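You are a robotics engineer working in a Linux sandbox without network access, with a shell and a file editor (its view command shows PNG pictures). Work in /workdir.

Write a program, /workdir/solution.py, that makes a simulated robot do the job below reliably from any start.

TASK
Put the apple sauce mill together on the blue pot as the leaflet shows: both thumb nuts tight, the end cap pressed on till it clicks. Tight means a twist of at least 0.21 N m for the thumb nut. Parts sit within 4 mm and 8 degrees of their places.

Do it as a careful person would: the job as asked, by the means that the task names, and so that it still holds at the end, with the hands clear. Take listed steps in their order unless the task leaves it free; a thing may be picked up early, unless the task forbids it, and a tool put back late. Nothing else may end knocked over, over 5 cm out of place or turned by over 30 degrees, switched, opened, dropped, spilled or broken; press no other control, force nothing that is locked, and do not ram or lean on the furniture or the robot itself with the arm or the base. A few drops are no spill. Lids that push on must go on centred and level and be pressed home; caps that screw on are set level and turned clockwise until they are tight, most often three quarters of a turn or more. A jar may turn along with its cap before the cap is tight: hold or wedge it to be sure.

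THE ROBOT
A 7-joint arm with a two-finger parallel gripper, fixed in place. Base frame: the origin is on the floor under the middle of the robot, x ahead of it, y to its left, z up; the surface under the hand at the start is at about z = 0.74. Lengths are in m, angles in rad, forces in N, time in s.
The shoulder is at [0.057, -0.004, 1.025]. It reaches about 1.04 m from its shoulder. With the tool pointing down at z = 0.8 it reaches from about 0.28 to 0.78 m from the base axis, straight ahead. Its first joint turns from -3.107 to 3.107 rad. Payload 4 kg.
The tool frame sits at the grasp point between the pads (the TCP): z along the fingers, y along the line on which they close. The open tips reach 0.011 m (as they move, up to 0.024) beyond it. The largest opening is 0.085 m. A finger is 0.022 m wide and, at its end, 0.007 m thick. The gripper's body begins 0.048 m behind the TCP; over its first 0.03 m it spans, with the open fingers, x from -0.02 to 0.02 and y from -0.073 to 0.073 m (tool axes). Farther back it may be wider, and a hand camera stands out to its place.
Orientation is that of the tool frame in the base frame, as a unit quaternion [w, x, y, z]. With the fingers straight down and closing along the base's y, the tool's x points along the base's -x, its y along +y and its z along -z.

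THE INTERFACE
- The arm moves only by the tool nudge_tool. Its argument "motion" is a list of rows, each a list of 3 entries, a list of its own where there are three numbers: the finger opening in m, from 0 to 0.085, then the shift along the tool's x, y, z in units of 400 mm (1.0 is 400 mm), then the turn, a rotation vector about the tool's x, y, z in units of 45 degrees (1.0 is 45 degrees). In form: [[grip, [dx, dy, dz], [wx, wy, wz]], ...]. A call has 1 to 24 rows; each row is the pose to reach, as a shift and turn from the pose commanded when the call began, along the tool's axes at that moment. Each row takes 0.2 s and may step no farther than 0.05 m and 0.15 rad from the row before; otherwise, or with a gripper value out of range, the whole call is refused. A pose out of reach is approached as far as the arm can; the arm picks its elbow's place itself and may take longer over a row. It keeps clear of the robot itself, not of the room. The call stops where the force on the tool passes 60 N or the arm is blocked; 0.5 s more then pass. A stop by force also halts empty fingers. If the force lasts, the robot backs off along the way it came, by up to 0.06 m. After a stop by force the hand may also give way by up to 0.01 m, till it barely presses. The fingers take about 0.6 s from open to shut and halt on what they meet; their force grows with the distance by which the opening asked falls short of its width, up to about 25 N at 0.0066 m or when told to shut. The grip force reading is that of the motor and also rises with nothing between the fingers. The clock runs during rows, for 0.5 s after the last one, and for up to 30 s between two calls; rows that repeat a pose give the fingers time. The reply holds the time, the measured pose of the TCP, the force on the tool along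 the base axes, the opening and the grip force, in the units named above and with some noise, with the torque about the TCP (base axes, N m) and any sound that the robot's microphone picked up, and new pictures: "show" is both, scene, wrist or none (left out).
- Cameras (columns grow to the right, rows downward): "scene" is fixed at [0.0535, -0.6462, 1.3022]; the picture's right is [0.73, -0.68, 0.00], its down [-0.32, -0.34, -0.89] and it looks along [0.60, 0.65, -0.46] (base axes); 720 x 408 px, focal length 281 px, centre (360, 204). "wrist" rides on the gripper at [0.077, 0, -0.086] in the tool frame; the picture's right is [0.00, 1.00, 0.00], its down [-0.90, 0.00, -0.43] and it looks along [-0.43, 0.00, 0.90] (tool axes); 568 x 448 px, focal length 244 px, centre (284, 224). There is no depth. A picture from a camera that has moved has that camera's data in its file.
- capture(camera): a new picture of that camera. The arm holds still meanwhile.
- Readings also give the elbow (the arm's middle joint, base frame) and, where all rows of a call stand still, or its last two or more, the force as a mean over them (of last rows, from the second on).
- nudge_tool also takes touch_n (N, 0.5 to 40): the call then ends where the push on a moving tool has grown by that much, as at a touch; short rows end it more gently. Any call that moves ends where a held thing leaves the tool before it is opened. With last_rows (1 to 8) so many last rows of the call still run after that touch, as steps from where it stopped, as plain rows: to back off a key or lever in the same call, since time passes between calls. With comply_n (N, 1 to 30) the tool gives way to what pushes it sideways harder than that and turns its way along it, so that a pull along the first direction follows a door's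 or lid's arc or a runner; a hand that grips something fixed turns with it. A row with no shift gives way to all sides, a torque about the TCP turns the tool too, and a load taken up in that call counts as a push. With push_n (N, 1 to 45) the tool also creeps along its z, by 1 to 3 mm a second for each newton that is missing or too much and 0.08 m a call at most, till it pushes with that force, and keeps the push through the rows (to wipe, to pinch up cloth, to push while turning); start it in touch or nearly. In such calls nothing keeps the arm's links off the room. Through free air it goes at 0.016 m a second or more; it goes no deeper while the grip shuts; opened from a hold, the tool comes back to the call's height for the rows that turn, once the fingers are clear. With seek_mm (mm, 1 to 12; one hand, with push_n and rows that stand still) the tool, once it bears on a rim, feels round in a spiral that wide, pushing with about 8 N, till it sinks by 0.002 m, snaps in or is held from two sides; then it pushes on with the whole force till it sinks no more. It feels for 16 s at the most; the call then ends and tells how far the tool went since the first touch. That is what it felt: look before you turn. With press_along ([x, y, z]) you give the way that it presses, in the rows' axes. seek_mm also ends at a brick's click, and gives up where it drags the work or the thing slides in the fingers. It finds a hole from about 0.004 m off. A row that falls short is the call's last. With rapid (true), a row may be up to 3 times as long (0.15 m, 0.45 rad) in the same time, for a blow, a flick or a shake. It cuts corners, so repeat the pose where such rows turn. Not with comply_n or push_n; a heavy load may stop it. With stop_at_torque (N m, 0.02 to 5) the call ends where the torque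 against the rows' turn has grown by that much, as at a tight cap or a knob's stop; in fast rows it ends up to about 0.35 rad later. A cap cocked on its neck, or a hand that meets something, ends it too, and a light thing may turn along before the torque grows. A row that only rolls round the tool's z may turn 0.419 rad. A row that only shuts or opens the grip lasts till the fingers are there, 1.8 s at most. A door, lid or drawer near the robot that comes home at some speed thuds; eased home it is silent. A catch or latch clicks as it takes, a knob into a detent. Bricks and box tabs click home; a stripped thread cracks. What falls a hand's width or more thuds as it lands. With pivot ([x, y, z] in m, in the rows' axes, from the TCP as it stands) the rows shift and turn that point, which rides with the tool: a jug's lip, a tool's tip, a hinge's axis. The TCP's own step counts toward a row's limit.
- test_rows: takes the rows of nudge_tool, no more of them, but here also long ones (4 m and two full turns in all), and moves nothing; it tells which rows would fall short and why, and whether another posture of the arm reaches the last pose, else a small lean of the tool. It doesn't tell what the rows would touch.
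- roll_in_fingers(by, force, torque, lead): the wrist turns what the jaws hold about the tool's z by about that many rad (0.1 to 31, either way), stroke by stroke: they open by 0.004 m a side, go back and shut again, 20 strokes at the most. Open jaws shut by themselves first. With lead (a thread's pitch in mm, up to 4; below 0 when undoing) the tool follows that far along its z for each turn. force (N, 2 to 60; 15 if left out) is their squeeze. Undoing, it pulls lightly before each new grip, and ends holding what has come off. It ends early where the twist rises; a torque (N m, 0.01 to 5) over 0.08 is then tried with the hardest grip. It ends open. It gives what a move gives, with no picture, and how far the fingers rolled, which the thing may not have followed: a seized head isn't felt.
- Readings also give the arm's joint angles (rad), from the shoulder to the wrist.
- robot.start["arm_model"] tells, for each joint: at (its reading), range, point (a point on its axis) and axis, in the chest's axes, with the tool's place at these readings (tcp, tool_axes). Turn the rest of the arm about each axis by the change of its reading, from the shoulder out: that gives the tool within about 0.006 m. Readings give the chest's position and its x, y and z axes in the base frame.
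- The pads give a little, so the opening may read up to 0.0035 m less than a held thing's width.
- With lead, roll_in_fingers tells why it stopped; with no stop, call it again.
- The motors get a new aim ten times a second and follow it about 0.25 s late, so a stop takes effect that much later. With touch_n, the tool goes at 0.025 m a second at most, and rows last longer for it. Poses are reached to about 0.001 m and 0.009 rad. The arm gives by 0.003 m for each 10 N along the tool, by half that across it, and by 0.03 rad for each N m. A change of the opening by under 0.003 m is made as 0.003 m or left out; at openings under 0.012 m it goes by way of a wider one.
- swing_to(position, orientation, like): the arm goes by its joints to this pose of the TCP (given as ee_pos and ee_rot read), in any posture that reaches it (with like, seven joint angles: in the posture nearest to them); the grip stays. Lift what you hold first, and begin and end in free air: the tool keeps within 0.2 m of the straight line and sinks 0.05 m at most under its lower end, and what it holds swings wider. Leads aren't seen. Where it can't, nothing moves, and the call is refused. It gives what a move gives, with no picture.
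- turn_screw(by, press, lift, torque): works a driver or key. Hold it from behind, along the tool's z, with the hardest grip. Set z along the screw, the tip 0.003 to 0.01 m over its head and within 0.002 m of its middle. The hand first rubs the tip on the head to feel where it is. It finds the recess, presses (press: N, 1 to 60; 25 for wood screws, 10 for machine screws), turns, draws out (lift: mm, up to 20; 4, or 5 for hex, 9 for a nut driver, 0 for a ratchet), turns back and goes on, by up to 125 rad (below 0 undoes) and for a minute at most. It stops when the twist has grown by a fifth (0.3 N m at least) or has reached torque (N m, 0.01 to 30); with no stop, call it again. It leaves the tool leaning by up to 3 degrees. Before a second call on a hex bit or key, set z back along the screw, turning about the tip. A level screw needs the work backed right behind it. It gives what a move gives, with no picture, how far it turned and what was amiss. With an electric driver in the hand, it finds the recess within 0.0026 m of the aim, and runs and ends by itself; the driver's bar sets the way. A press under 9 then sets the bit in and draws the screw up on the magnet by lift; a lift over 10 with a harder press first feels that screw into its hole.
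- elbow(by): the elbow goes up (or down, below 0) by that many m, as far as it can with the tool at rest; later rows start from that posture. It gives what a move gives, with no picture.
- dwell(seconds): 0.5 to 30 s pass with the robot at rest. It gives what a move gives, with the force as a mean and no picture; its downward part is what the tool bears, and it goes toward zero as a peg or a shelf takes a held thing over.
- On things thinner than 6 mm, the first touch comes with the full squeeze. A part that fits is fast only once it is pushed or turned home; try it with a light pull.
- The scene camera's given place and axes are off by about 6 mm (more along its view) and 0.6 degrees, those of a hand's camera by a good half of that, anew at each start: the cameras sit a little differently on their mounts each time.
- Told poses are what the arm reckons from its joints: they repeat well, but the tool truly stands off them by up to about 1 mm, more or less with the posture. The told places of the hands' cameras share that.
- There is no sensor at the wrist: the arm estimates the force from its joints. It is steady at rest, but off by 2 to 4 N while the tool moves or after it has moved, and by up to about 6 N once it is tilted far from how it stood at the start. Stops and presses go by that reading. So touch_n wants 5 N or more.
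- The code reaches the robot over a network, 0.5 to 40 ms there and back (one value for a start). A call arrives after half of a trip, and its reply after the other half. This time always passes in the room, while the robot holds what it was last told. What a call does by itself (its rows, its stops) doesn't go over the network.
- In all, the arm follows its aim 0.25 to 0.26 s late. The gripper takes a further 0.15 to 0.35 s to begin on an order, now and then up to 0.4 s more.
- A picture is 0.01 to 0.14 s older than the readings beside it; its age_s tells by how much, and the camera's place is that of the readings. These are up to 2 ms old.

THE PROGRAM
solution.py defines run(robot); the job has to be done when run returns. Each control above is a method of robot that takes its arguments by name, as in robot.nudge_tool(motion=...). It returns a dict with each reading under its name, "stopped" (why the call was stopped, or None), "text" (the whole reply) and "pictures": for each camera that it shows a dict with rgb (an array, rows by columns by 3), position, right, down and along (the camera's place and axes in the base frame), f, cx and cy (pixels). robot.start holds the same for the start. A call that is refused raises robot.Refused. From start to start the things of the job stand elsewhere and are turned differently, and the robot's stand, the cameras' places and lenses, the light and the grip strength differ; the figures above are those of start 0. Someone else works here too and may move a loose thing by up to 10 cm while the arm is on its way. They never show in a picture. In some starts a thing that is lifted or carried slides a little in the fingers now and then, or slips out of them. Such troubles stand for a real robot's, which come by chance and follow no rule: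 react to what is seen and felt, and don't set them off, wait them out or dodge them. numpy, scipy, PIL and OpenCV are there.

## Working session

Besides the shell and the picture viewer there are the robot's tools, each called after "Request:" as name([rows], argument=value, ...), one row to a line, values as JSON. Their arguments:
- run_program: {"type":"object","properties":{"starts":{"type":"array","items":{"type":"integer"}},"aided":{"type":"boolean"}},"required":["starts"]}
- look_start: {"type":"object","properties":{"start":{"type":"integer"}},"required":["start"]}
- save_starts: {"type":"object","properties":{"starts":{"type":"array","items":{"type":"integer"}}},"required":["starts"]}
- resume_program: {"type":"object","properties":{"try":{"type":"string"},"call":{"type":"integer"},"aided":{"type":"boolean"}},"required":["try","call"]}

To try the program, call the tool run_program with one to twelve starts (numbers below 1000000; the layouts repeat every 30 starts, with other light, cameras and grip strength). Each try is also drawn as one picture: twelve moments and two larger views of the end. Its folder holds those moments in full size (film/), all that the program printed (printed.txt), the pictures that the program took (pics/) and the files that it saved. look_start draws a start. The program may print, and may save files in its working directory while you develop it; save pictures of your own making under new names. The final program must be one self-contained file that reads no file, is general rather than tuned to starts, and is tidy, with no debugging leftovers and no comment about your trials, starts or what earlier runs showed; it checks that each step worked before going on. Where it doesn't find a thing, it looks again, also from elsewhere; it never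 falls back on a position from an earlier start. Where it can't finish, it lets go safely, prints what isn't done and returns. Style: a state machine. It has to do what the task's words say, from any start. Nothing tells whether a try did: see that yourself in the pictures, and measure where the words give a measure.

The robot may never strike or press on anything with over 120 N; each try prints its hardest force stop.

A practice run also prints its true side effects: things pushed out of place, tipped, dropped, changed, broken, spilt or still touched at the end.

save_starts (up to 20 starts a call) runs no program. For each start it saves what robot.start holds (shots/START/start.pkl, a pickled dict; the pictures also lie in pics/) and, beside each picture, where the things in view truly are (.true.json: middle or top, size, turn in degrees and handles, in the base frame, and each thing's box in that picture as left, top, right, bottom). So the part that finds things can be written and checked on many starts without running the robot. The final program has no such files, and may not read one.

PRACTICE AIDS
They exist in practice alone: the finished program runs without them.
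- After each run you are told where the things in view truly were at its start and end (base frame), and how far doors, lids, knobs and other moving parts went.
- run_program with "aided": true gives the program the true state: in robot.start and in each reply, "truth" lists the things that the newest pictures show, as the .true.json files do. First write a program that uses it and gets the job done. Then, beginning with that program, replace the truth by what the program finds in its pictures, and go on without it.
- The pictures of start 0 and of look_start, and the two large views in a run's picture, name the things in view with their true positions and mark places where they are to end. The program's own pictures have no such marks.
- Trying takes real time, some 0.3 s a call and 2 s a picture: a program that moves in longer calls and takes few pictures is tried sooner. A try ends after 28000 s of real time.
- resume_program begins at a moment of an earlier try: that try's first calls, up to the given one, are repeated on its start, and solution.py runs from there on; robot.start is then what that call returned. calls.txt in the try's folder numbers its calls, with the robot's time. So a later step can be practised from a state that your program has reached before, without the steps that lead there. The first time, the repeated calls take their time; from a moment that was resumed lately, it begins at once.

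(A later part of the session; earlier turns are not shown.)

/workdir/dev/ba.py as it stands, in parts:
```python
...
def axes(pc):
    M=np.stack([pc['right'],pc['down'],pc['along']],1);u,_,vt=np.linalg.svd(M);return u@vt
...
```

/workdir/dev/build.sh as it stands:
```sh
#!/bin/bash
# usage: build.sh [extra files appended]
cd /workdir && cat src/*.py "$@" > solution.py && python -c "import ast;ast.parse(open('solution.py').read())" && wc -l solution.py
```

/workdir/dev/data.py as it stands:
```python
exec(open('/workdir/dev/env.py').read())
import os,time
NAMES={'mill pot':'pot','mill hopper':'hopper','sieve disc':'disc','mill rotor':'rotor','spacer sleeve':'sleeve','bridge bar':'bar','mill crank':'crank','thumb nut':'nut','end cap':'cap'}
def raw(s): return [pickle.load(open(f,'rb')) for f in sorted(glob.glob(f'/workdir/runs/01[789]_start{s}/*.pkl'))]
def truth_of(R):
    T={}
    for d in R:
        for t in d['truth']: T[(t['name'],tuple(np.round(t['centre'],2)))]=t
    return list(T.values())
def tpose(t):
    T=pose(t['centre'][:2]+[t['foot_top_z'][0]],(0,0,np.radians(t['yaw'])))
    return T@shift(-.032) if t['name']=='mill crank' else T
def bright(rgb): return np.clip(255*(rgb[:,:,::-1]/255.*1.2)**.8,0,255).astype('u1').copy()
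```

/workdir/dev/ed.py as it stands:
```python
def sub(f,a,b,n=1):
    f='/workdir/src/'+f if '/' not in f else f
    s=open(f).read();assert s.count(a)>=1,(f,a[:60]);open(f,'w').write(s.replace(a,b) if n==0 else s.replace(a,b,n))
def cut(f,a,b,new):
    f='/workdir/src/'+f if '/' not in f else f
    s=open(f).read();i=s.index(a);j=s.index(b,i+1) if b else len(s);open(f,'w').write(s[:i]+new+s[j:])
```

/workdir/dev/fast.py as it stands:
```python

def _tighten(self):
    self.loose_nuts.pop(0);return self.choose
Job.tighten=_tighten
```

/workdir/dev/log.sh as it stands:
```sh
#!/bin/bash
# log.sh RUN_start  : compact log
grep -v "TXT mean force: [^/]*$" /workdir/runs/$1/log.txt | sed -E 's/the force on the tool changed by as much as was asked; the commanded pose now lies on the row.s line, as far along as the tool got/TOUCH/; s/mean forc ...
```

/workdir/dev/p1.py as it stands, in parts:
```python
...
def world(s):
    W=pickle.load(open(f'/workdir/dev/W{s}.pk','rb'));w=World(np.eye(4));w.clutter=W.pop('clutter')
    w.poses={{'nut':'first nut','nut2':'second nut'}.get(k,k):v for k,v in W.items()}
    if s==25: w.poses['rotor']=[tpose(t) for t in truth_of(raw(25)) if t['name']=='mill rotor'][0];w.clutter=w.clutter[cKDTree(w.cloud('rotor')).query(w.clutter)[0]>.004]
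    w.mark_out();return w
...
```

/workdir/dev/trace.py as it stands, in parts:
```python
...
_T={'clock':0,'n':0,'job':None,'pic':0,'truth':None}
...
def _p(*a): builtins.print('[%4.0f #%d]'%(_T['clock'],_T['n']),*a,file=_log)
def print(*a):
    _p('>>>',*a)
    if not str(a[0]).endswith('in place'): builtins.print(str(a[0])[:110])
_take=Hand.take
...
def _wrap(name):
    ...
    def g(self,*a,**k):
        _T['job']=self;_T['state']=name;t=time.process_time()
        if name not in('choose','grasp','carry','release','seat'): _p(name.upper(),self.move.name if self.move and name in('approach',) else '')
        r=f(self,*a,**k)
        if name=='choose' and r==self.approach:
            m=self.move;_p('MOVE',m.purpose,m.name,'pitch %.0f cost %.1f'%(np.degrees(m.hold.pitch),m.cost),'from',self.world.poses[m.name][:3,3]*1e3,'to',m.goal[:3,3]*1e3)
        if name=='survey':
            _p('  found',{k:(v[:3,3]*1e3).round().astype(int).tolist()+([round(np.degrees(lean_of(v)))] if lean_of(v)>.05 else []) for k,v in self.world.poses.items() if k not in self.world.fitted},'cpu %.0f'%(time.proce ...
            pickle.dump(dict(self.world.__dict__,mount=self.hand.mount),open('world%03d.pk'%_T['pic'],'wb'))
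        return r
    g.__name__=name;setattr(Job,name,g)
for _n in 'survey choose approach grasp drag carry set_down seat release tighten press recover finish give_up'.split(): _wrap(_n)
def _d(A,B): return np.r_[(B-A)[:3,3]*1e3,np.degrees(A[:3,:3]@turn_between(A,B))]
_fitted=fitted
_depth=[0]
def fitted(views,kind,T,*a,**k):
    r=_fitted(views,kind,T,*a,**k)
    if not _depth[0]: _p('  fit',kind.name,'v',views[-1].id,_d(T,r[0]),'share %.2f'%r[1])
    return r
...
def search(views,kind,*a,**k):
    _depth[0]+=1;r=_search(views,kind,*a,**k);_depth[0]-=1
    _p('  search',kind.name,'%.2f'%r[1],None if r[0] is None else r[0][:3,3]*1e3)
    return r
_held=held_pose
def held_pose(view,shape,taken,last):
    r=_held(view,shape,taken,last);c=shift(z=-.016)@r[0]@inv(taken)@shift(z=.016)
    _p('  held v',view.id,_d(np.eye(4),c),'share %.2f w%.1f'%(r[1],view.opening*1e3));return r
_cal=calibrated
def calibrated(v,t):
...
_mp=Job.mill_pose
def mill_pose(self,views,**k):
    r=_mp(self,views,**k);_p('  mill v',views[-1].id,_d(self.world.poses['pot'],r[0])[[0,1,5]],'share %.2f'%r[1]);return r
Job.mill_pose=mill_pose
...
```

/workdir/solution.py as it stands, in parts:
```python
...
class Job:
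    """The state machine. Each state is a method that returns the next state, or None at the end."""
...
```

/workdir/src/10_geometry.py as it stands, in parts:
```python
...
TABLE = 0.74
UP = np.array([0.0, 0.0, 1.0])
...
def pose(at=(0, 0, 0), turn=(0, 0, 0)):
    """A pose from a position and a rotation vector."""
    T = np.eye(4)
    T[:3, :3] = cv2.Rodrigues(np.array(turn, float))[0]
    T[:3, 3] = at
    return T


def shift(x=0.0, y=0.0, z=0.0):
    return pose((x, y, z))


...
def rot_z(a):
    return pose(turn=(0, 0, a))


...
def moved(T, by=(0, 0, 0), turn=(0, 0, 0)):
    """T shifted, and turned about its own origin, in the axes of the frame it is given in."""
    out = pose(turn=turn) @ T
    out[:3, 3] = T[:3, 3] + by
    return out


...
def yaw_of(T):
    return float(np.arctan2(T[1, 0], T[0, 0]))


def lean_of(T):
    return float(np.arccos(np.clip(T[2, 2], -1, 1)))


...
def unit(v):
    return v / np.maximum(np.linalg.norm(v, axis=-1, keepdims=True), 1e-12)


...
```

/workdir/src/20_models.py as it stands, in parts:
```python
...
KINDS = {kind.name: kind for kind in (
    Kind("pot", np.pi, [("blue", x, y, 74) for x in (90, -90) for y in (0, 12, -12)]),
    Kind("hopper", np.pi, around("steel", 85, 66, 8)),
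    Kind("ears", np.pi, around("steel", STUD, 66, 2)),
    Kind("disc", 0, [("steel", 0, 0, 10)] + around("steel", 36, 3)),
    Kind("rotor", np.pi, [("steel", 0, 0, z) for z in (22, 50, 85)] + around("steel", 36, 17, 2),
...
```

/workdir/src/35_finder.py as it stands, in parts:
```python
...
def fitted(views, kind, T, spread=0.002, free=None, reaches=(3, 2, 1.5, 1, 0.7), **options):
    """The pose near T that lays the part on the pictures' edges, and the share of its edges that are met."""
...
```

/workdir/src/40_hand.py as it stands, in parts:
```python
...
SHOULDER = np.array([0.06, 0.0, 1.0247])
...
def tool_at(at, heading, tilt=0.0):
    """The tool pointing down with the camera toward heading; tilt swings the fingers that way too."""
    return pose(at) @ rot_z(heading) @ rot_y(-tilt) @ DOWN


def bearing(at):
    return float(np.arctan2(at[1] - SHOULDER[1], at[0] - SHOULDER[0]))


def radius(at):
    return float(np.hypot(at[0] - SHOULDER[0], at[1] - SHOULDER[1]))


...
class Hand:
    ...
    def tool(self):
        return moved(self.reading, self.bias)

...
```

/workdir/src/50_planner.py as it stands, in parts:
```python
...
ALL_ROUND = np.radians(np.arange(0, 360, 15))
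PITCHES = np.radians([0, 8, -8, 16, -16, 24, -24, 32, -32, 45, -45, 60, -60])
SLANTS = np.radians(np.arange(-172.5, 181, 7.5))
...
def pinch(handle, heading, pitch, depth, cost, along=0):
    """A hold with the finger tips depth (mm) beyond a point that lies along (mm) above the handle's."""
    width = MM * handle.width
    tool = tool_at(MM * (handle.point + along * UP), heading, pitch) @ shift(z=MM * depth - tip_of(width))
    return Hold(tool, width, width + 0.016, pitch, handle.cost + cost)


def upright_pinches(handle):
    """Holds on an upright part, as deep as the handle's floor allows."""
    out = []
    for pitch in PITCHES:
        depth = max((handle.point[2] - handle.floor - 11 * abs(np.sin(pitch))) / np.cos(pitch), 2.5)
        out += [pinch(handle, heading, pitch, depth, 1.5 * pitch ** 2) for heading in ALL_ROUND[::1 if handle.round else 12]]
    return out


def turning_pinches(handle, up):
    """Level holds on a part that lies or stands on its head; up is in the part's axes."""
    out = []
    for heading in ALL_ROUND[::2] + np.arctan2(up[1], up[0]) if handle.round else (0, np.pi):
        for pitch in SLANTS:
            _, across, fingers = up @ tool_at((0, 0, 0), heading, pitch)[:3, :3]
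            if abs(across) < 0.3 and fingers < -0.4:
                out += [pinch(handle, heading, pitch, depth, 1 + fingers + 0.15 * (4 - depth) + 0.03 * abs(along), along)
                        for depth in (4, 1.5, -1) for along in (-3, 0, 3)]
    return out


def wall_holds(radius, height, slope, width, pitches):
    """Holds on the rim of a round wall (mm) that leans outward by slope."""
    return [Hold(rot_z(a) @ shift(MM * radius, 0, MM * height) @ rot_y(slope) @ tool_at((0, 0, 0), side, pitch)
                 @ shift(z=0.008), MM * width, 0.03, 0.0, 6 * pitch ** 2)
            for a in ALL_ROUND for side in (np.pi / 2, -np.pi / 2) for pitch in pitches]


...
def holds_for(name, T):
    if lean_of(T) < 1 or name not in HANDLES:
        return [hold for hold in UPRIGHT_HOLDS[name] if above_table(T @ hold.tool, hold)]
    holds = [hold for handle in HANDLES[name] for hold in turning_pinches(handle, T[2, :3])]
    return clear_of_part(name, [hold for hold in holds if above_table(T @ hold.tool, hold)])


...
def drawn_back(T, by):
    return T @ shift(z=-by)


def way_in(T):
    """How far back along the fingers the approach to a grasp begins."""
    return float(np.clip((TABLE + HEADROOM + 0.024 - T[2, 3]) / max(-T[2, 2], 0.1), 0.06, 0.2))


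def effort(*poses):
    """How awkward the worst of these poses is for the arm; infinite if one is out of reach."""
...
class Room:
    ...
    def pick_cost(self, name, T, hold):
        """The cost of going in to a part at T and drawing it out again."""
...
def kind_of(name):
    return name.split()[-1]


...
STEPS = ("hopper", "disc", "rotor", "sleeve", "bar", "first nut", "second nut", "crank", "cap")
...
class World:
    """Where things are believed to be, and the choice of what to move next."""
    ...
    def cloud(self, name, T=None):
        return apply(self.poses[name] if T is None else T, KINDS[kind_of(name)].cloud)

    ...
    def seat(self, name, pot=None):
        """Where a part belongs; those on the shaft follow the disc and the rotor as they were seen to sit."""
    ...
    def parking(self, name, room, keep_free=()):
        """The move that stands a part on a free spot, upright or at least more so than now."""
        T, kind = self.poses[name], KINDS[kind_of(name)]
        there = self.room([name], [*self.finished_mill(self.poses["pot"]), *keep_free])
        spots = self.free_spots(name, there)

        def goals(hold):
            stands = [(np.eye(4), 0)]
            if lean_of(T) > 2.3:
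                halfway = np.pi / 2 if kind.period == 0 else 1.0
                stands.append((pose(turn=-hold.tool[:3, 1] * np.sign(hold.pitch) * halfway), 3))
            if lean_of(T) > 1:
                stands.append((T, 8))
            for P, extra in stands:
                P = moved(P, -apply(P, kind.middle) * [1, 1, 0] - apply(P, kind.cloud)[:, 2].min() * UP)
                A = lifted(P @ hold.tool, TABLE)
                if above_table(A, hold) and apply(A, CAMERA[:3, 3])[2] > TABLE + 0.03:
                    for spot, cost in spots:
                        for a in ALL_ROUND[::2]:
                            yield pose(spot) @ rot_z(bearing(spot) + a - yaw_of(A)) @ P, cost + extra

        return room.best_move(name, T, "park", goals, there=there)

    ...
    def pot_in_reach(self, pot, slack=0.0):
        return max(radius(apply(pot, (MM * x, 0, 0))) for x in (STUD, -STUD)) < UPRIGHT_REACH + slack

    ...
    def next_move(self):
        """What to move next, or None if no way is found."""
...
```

```bash
cd /workdir && export OMP_NUM_THREADS=1 && python - <<'E'
exec(open('dev/ed.py').read())
cut('50_planner.py','def upright_pinches','def turning_pinches','''def upright_pinches(handle):
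    """Holds on an upright part, as deep as the handle's floor allows."""
    out = []
    for pitch in PITCHES:
        room = handle.point[2] - handle.floor - 11 * abs(np.sin(pitch))
        depth = max(room / np.cos(pitch), 2.5)
        out += [pinch(handle, heading, pitch, depth, 1.5 * pitch ** 2, depth * np.cos(pitch) - room)
                for heading in ALL_ROUND[::1 if handle.round else 12]]
    return out


''')
E
cat > dev/t1.py <<'E'
__name__='x'
exec(open('/workdir/dev/p1.py').read())
np.set_printoptions(precision=2,suppress=True,linewidth=200)
w=world(9);T=w.poses['rotor'];print(T)
for n in ('hopper','disc'): w.poses[n]=w.seat(n);w.fitted.append(n)
H=holds_for('rotor',T);room=w.room(['rotor']);print(len(H))
for h in H[::3]:
    A=T@h.tool;print('%.0f'%np.degrees(h.pitch),A[:3,2],'%.1f %.1f'%(effort(A),effort(drawn_back(A,way_in(A)))),'%.1f'%room.pick_cost('rotor',T,h),end=' | ')
E
python dev/t1.py | cut -c1-3000; python dev/p1.py '[11]'
```

```text
load 1.4 {'pot': 136, 'hopper': 124, 'disc': 312, 'rotor': 624, 'sleeve': 312, 'bar': 124, 'nut': 312, 'crank': 336, 'cap': 312}
[[ 0.92 -0.02 -0.39  0.7 ]
 [-0.38 -0.25 -0.89 -0.48]
 [-0.08  0.97 -0.24  0.77]
 [ 0.    0.    0.    1.  ]]
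462
-135 [-0.21 -0.47 -0.86] inf inf inf | -135 [-0.21 -0.47 -0.86] inf inf inf | -128 [-0.16 -0.37 -0.92] inf inf inf | -128 [-0.16 -0.37 -0.92] inf inf inf | -128 [-0.16 -0.37 -0.92] inf inf inf | -120 [-0.11 -0.25 -0.96] inf inf inf | -120 [-0.11 -0.25 -0.96] inf inf inf | -120 [-0.11 -0.25 -0.96] inf inf inf | -112 [-0.06 -0.14 -0.99] inf inf inf | -112 [-0.06 -0.14 -0.99] inf inf inf | -112 [-0.06 -0.14 -0.99] inf inf inf | -105 [-0.01 -0.02 -1.  ] inf inf inf | -105 [-0.01 -0.02 -1.  ] inf inf inf | -105 [-0.01 -0.02 -1.  ] inf inf inf | -98 [ 0.04  0.1  -0.99] inf inf inf | -98 [ 0.04  0.1  -0.99] inf inf inf | -98 [ 0.04  0.1  -0.99] inf inf inf | -90 [ 0.1   0.22 -0.97] inf inf inf | -90 [ 0.1   0.22 -0.97] inf inf inf | -90 [ 0.1   0.22 -0.97] inf inf inf | -82 [ 0.15  0.33 -0.93] inf inf inf | -82 [ 0.15  0.33 -0.93] inf inf inf | -82 [ 0.15  0.33 -0.93] inf inf inf | -75 [ 0.19  0.44 -0.88] inf inf inf | -75 [ 0.19  0.44 -0.88] inf inf inf | -75 [ 0.19  0.44 -0.88] inf inf inf | -68 [ 0.24  0.54 -0.8 ] inf inf inf | -68 [ 0.24  0.54 -0.8 ] inf inf inf | -68 [ 0.24  0.54 -0.8 ] inf inf inf | -60 [ 0.28  0.63 -0.72] inf inf inf | -60 [ 0.28  0.63 -0.72] inf inf inf | -60 [ 0.28  0.63 -0.72] inf inf inf | -53 [ 0.32  0.72 -0.62] inf inf inf | -53 [ 0.32  0.72 -0.62] inf inf inf | -53 [ 0.32  0.72 -0.62] inf inf inf | -45 [ 0.35  0.78 -0.52] inf inf inf | -45 [ 0.35  0.78 -0.52] inf inf inf | -45 [ 0.35  0.78 -0.52] inf inf inf | -38 [ 0.37  0.84 -0.4 ] inf inf inf | -38 [ 0.37  0.84 -0.4 ] inf inf inf | -38 [ 0.37  0.84 -0.4 ] inf inf inf | 38 [ 0.37  0.84 -0.4 ] inf inf inf | 38 [ 0.37  0.84 -0.4 ] inf inf inf | 38 [ 0.37  0.84 -0.4 ] inf inf inf | 45 [ 0.35  0.78 -0.52] inf inf inf | 45 [ 0.35  0.78 -0.52] inf inf inf | 45 [ 0.35  0.78 -0.52] inf inf inf | 53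 [ 0.32  0.72 -0.62] inf inf inf | 53 [ 0.32  0.72 -0.62] inf inf inf | 53 [ 0.32  0.72 -0.62] inf inf inf | 60 [ 0.28  0.63 -0.72] inf inf inf | 60 [ 0.28  0.63 -0.72] inf inf inf | 60 [ 0.28  0.63 -0.72] inf inf inf | 68 [ 0.24  0.54 -0.8 ] inf inf inf | 68 [ 0.24  0.54 -0.8 ] inf inf inf | 68 [ 0.24  0.54 -0.8 ] inf inf inf | 75 [ 0.19  0.44 -0.88] inf inf inf | 75 [ 0.19  0.44 -0.88] inf inf inf | 75 [ 0.19  0.44 -0.88] inf inf inf | 82 [ 0.15  0.33 -0.93] inf inf inf | 82 [ 0.15  0.33 -0.93] inf inf inf | 82 [ 0.15  0.33 -0.93] inf inf inf | 90 [ 0.1   0.22 -0.97] inf inf inf | 90 [ 0.1   0.22 -0.97] inf inf inf | 90 [ 0.1   0.22 -0.97] inf inf inf | 98 [ 0.04  0.1  -0.99] inf inf inf | 98 [ 0.04  0.1  -0.99] inf inf inf | 98 [ 0.04  0.1  -0.99] inf inf inf | 105 [-0.01 -0.02 -1.  ] inf inf inf | 105 [-0.01 -0.02 -1.  ] inf inf inf | 105 [-0.01 -0.02 -1.  ] inf inf inf | 112 [-0.06 -0.14 -0.99] inf inf inf | 112 [-0.06 -0.14 -0.99] inf inf inf | 112 [-0.06 -0.14 -0.99] inf inf inf | 120 [-0.11 -0.25 -0.96] inf inf inf | 120 [-0.11 -0.25 -0.96] inf inf inf | 120 [-0.11 -0.25 -0.96] inf inf inf | 128 [-0.16 -0.37 -0.92] inf inf inf | 128 [-0.16 -0.37 -0.92] inf inf inf | 128 [-0.16 
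load 1.3 {'pot': 136, 'hopper': 124, 'disc': 312, 'rotor': 624, 'sleeve': 312, 'bar': 124, 'nut': 312, 'crank': 336, 'cap': 312}
11 DRAG pot  20mm p0 c0.7; first nut  p-24 c1.2; PARK cap  p60 c6.4 9s
```

```bash
cd /workdir && export OMP_NUM_THREADS=1 && dev/log.sh 021_start11 150 | grep -A12 "MOVE.* cap" | head -40; python - <<'E'
exec(open('dev/ed.py').read())
cut('50_planner.py','def turning_pinches','def wall_holds','''def turning_pinches(handle, up):
    """Holds on a part that lies or stands on its head, the more level the better; up is in the part's axes."""
    out = []
    headings = ALL_ROUND[::1 if up[2] > -0.9 else 2] + np.arctan2(up[1], up[0]) if handle.round else (0, np.pi)
    for heading in headings:
        for pitch in SLANTS:
            _, across, fingers = up @ tool_at((0, 0, 0), heading, pitch)[:3, :3]
            if abs(across) < 0.55 and fingers < -0.4:
                cost = 1 + fingers + 2 * abs(across)
                out += [pinch(handle, heading, pitch, depth, cost + 0.15 * (4 - depth) + 0.03 * abs(along), along)
                        for depth in (4, 1.5, -1) for along in (-3, 0, 3)]
    return out


''')
E
cat > dev/p2.py <<'E'
# planning for fallen parts
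__name__='x'
exec(open('/workdir/dev/p1.py').read())
rnd=np.random.default_rng(int(sys.argv[2]) if len(sys.argv)>2 else 0)
for s in eval(sys.argv[1]):
  for name,rests in (('rotor',[2]),('sleeve',[1]),('first nut',[1,2,3]),('crank',[1,3]),('cap',[1,2])):
    for r in rests:
        w=world(s);k=KINDS[kind_of(name)]
        if not w.pot_in_reach(w.poses['pot'],.004):
            w.poses['pot']=moved(w.poses['pot'],unit((SHOULDER-w.poses['pot'][:3,3])*[1,1,0])*.06)
        for n in STEPS[:STEPS.index(name)]: w.poses[n]=w.seat(n);w.fitted.append(n)
        for _ in range(50):
            T=pose(w.poses[name][:3,3]*[1,1,0]+TABLE*UP+np.r_[rnd.normal(0,.02,2),0])@rot_z(rnd.uniform(0,6.3))@k.rests[r]
            R=w.room([name]);c=w.cloud(name,T)
            if min(R.parts.query(c)[0].min(),R.clutter.query(c)[0].min())>.002: break
        w.poses[name]=T;o=[];t0=time.time()
        for i in range(5):
            m=w.next_move()
            if m is None: o.append('STUCK r%.2f'%radius(w.poses[name][:3,3]));break
            o.append('%s%s p%.0f l%.0f c%.1f'%(m.purpose[0],'' if m.name==name else ' '+m.name,np.degrees(m.hold.pitch),np.degrees(lean_of(m.goal)),m.cost))
            w.poses[m.name]=m.goal;w.parked.add(m.name)
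            if kind_of(m.name)=='crank' and .5<lean_of(m.goal)<1.1: w.poses[m.name]=pose(m.goal[:3,3]*[1,1,0]+TABLE*UP)
            if m.purpose=='fit': break
        print(s,name,r,'; '.join(o),'%.0fs'%(time.time()-t0),flush=True)
E
(python dev/p1.py '[9]' > /tmp/a.txt &  python dev/p2.py '[7]' > /tmp/b.txt; wait); cat /tmp/a.txt /tmp/b.txt
```

```text
[321 #204] MOVE park cap pitch 45 cost 7.1 from [886.4 -361.5 740. ] to [588. -100. 740.]
[321 #204] APPROACH cap
[329 #209] conf cap v 62 [0.5 0.2 0. 0. 0. 0. ] sure 0.48
[332 #211] conf cap v 63 [-0.4 0.4 0. 0. 0. 0. ] sure 0.61
[335 #212] short by [-0.3 -0.3 -2.3]
[338 #214] short by [1.1 0.7 2.4]
[338 #215] held v 64 [-0.5 -0.1 -0.6 0. 0.4 0. ] share 0.55 w20.4
[347 #218] SET_DOWN 
[347 #219] held v 65 [-0.7 -0.2 -0.2 0.1 0.6 0.1] share 0.57 w20.4
[349 #220] TXT stopped in row 10: TOUCH | z765.5 F [1.1 2.2 3.8] w20.4
[349 #220] lowered [0.2 0.2 2. ] stop
[352 #223] conf cap v 66 [0.3 -0.6 0. 0. 0. 0. ] sure 0.61
[352 #223] MOVE fit cap pitch 8 cost 0.4 from [588.5 -100.3 740. ] to [719.8 1.6 892. ]
[352 #223] APPROACH cap
[359 #226] conf cap v 67 [0.2 -0.3 0. 0. 0. 0. ] sure 0.54
[361 #228] conf cap v 68 [-0.1 0.1 0. 0. 0. 0. ] sure 0.34
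[367 #232] held v 69 [-0.6 0. 0.9 -0. -0.8 -0. ] share 0.83 w20.4
[373 #236] held v 70 [-0.3 0. 0.5 0. -0.4 0. ] share 0.64 w20.4
[373 #236] mill v 70 [0.5 0.1 -0. ] share 0.54
[375 #238] held v 71 [-0.3 -0. 0.7 0. -0.4 -0. ] share 0.63 w20.4
[375 #238] mill v 71 [0.2 -0.1 -0. ] share 0.54
[378 #240] TXT stopped in row 5: TOUCH | z921.6 F [-1. 1.1 2.4] w20.4
[378 #240] lowered [0.8 0.1 1.8] stop
[381 #243] fit cap v 72 [-0.8 -0.6 0. 0. 0. 0. ] share 0.55
[381 #243] >>> the cap is in place
load 1.3 {'pot': 136, 'hopper': 124, 'disc': 312, 'rotor': 624, 'sleeve': 312, 'bar': 124, 'nut': 312, 'crank': 336, 'cap': 312}
9 PARK rotor  p-128 c10.8; PARK rotor  p-60 c2.4 18s
load 1.4 {'pot': 136, 'hopper': 124, 'disc': 312, 'rotor': 624, 'sleeve': 312, 'bar': 124, 'nut': 312, 'crank': 336, 'cap': 312}
7 rotor 2 p p60 l0 c1.7; f p0 l0 c0.0 3s
7 sleeve 1 p p98 l90 c10.2; p p90 l90 c8.7; p p60 l0 c2.6; f p0 l0 c0.0 3s
7 first nut 1 p p60 l0 c2.8; f p0 l0 c0.3 2s
7 first nut 2 p p150 l90 c4.8; p p60 l0 c2.7; f p0 l0 c0.3 5s
7 first nut 3 f p-32 l0 c1.1 0s
7 crank 1 p p90 l90 c9.9; p p90 l90 c9.7; p p90 l90 c9.6; p p90 l90 c9.6; p p90 l90 c9.6 4s
7 crank 3 p p-120 l57 c7.2; f p-8 l0 c0.7 3s
7 cap 1 p p-38 l0 c2.8; f p0 l0 c0.5 1s
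7 cap 2 p p-128 l90 c5.2; p p53 l0 c2.3; f p0 l0 c0.4 5s
```

```bash
cd /workdir && export OMP_NUM_THREADS=1 && cat > dev/t1.py <<'E'
__name__='x'
exec(open('/workdir/dev/p1.py').read())
for name,rest in (('sleeve',1),('cap',1),('crank',1),('rotor',2)):
  k=KINDS[name]
  for r in (.36,.46,.56,.64):
    o=[]
    for yaw in range(0,181,30):
        w=World(np.eye(4));w.fence=(1.,.6);w.front=.4;w.poses={'pot':pose((.65,.3,TABLE))}
        P=k.rests[rest];a=np.arctan2(P[1,2],P[0,2])
        w.poses[name]=pose((SHOULDER[0]+r,0,TABLE))@rot_z(np.radians(yaw)-a)@P
        m=w.parking(name,w.room([name]))
        o.append('%4.1f/%4.0f'%(m.cost,np.degrees(m.hold.pitch)) if m and lean_of(m.goal)<.1 else '    -    ')
    print(name,r,' '.join(o),flush=True)
E
python dev/t1.py
```

```text
load 1.3 {'pot': 136, 'hopper': 124, 'disc': 312, 'rotor': 624, 'sleeve': 312, 'bar': 124, 'nut': 312, 'crank': 336, 'cap': 312}
sleeve 0.36  1.1/  60  1.2/  60  1.3/  60  1.4/  60  1.7/  60  3.2/  60     -    
sleeve 0.46     -      1.4/  60  1.3/  60  1.4/  60  1.6/  60  2.4/  60  3.5/  60
sleeve 0.56     -         -      2.6/  60  1.5/  60  1.6/  60  2.2/  60  3.5/  60
sleeve 0.64     -         -         -      1.6/  60  1.6/  60  2.0/  60  1.8/ -45
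cap 0.36  1.7/  53  1.8/  53  1.9/  53  2.0/  53  2.3/  53     -         -    
cap 0.46     -      2.1/  60  2.0/  53  2.0/  53  2.2/  53  3.0/  53     -    
cap 0.56     -         -         -      2.1/  53  2.2/  53  2.8/  53     -    
cap 0.64     -         -         -      2.4/  60  2.3/  53  2.7/  53  2.4/ -45
crank 0.36  2.1/  60  2.1/  60  2.2/  60  2.3/  60  2.9/  45     -         -    
crank 0.46     -      2.2/  60  2.3/  60  2.4/  60  2.7/  60  4.3/  60  4.6/  60
crank 0.56     -         -      2.4/  60  2.4/  60  2.6/  60  3.0/ -53  2.9/ -53
crank 0.64     -         -      4.1/  60  2.5/  60  2.6/  60  2.9/ -45  2.5/ -45
rotor 0.36     -         -      1.4/  60  1.5/  60  1.7/  60  3.0/  60     -    
rotor 0.46     -         -      3.6/ -60  1.6/  60  1.7/  60  3.1/  60     -    
rotor 0.56     -         -         -      2.2/ -60  1.7/  60  2.1/ -60  4.7/  60
rotor 0.64     -         -         -      3.5/ -60  1.9/  60  2.2/ -53  2.2/ -60
```

```bash
cd /workdir && export OMP_NUM_THREADS=1 && python - <<'E'
exec(open('dev/ed.py').read())
sub('50_planner.py','''                            yield pose(spot) @ rot_z(bearing(spot) + a - yaw_of(A)) @ P, cost + extra
''','''                            goal = pose(spot) @ rot_z(bearing(spot) + a - yaw_of(A)) @ P
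                            outward = goal[:3, 2] @ unit((spot - SHOULDER) * [1, 1, 0])
                            yield goal, cost + extra + (3 * abs(outward + 0.25) if extra else 0)
''')
sub('50_planner.py','''        """The move that stands a part on a free spot, upright or at least more so than now."""''','''        """The move that stands a part on a free spot: upright, else lying crosswise, where it is easy to right."""''')
f='/workdir/dev/trace.py'
cut(f,'_held=held_pose','_cal=calibrated','''_held=held_pose
def held_pose(view,kind,taken):
    r=_held(view,kind,taken);c=shift(z=-.016)@r[0]@_T['job'].move.hold.tool@shift(z=.016)
    _p('  held v',view.id,_d(np.eye(4),c),'share %.2f w%.1f'%(r[1],view.opening*1e3));return r
''')
sub(f,"def mill_pose(self,views,**k):\n    r=_mp(self,views,**k)","def mill_pose(self,views,*a,**k):\n    r=_mp(self,views,*a,**k)")
sub(f,"'survey choose approach","'survey examine choose approach")
sub(f,"None if r[0] is None else r[0][:3,3]*1e3)","None if r[0] is None else r[0][:3,3]*1e3,'' if r[0] is None else 'lean %.0f yaw %.0f'%(np.degrees(lean_of(r[0])),np.degrees(yaw_of(r[0]))))")
sub(f,"if not str(a[0]).endswith('in place'):","if not str(a[0]).endswith(('in place','is tight')):")
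sub(f,"'from',self.world","'lean %.0f>%.0f'%(np.degrees(lean_of(self.world.poses[m.name])),np.degrees(lean_of(m.goal))),'from',self.world")
sub(f,"if not _depth[0]: _p('  fit',","if not _depth[0] and kind.name!='ears': _p('  fit',")
sub(f,"    r=_fitted(views","    r=_fitted(views")
open('/workdir/dev/fast.py','w').write('''
def _tighten(self):
    self.loose_nuts.pop(0);return self.choose
Job.tighten=_tighten
''')
E
dev/build.sh dev/trace.py dev/fast.py
```

```text
1911 solution.py
```

Request:
run_program(starts=[0,1,2,4,5,6,7,8,9,10,12,13])

```text
start 0: the simulator could not run this start; take another

start 1: the simulator could not run this start; take another

start 2: the program did not end by itself; ended at 50 s after 30 calls; force stops 0; side effects: none; picture: runs/022_start2/film.png
truly, at the start (base frame, m): mill pot middle [0.69, 0.099, 0.813], turned 139.0 degrees; mill hopper middle [0.651, 0.424, 0.773], turned -78.0 degrees; sieve disc middle [0.58, -0.105, 0.75], turned -90.0 degrees; mill rotor middle [0.658, -0.128, 0.781], turned -118.0 degrees; spacer sleeve middle [0.513, 0.453, 0.755], turned 20.0 degrees; bridge bar middle [0.383, 0.11, 0.745], turned 96.0 degrees; mill crank middle [0.666, -0.211, 0.761], turned 36.0 degrees; thumb nut middle [0.45, 0.161, 0.749], turned -79.0 degrees; thumb nut middle [0.455, 0.461, 0.749], turned -71.0 degrees; end cap middle [0.456, -0.159, 0.748], turned 41.0 degrees
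truly, at the end (base frame, m): mill pot middle [0.69, 0.099, 0.813], turned 139.0 degrees; mill hopper middle [0.651, 0.424, 0.773], turned -78.0 degrees; sieve disc middle [0.58, -0.105, 0.75], turned -90.0 degrees; mill rotor middle [0.658, -0.128, 0.781], turned -118.0 degrees; spacer sleeve middle [0.513, 0.453, 0.755], turned 20.0 degrees; bridge bar middle [0.383, 0.11, 0.745], turned 96.0 degrees; mill crank middle [0.666, -0.211, 0.761], turned 36.0 degrees; thumb nut middle [0.45, 0.161, 0.749], turned -79.0 degrees; thumb nut middle [0.455, 0.461, 0.749], turned -71.0 degrees; end cap middle [0.456, -0.159, 0.748], turned 41.0 degrees; rotor rest middle [0.715, -0.105, 0.756], turned -90.0 degrees; apple sauce mill leaflet middle [0.945, 0.016, 0.873], turned -91.0 degrees; topping spoon middle [0.775, -0.29, 0.809], turned -90.0 degrees

start 4: the simulator could not run this start; take another

start 5: the simulator could not run this start; take another

start 6: the simulator could not run this start; take another

start 7: the simulator could not run this start; take another

start 8: the simulator could not run this start; take another

start 9: the simulator could not run this start; take another

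start 10: the simulator could not run this start; take another

start 12: the simulator could not run this start; take another

start 13: the simulator could not run this start; take another
```

```bash
cd /workdir; ls runs | tail -14; ls runs/022_start2 runs/022_start0 2>&1 | head -30; cat runs/022_start2/printed.txt | tail; tail -5 runs/022_start*/log.txt | cut -c1-150 | head -40; free -m; df -h /workdir /tmp | cat; du -sh runs; wc -l src/*.py; ps aux --sort=-rss | head -5
```

```text
021_start8
021_start9
022_start0
022_start1
022_start10
022_start12
022_start13
022_start2
022_start4
022_start5
022_start6
022_start7
022_start8
022_start9
runs/022_start0:
log.txt
pics
printed.txt
solution.py
v001.pkl
v002.pkl
v003.pkl
v004.pkl
v005.pkl
v006.pkl
v007.pkl
v008.pkl
v009.pkl
v010.pkl

runs/022_start2:
calls.txt
film
film.png
log.txt
pics
printed.txt
solution.py
v001.pkl
v002.pkl
v003.pkl
v004.pkl
v005.pkl
v006.pkl
               total        used        free      shared  buff/cache   available
Mem:            3984         305        3740          13         125        3679
Swap:              0           0           0
Filesystem      Size  Used Avail Use% Mounted on
/dev/vda        252G  3.2G   79G   4% /
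/dev/vda        252G  3.2G   79G   4% /
1.7G	runs
  189 src/10_geometry.py
  178 src/20_models.py
  149 src/30_vision.py
  240 src/35_finder.py
  128 src/40_hand.py
  424 src/50_planner.py
  513 src/60_job.py
 1821 total
USER       PID %CPU %MEM    VSZ   RSS TTY      STAT START   TIME COMMAND
root         1  0.4  0.3  65484 13488 ?        S<Ll 01:41   0:57 /process_api --firecracker-init --addr 0.0.0.0:2024 --max-ws-buffer-size 32768 --block-local-connections --log-vsock-port 5002 --control-vsock-port 5001 --listen-vsock-port 2024 --tcp-readiness-only --auth-required
agent    16027  0.0  0.1   7112  4196 ?        R    04:57   0:00 ps aux --sort=-rss
agent    16009  0.0  0.0   5996  3224 ?        S    04:57   0:00 bash /dev/fd/3tail: option used in invalid context -- 5
```

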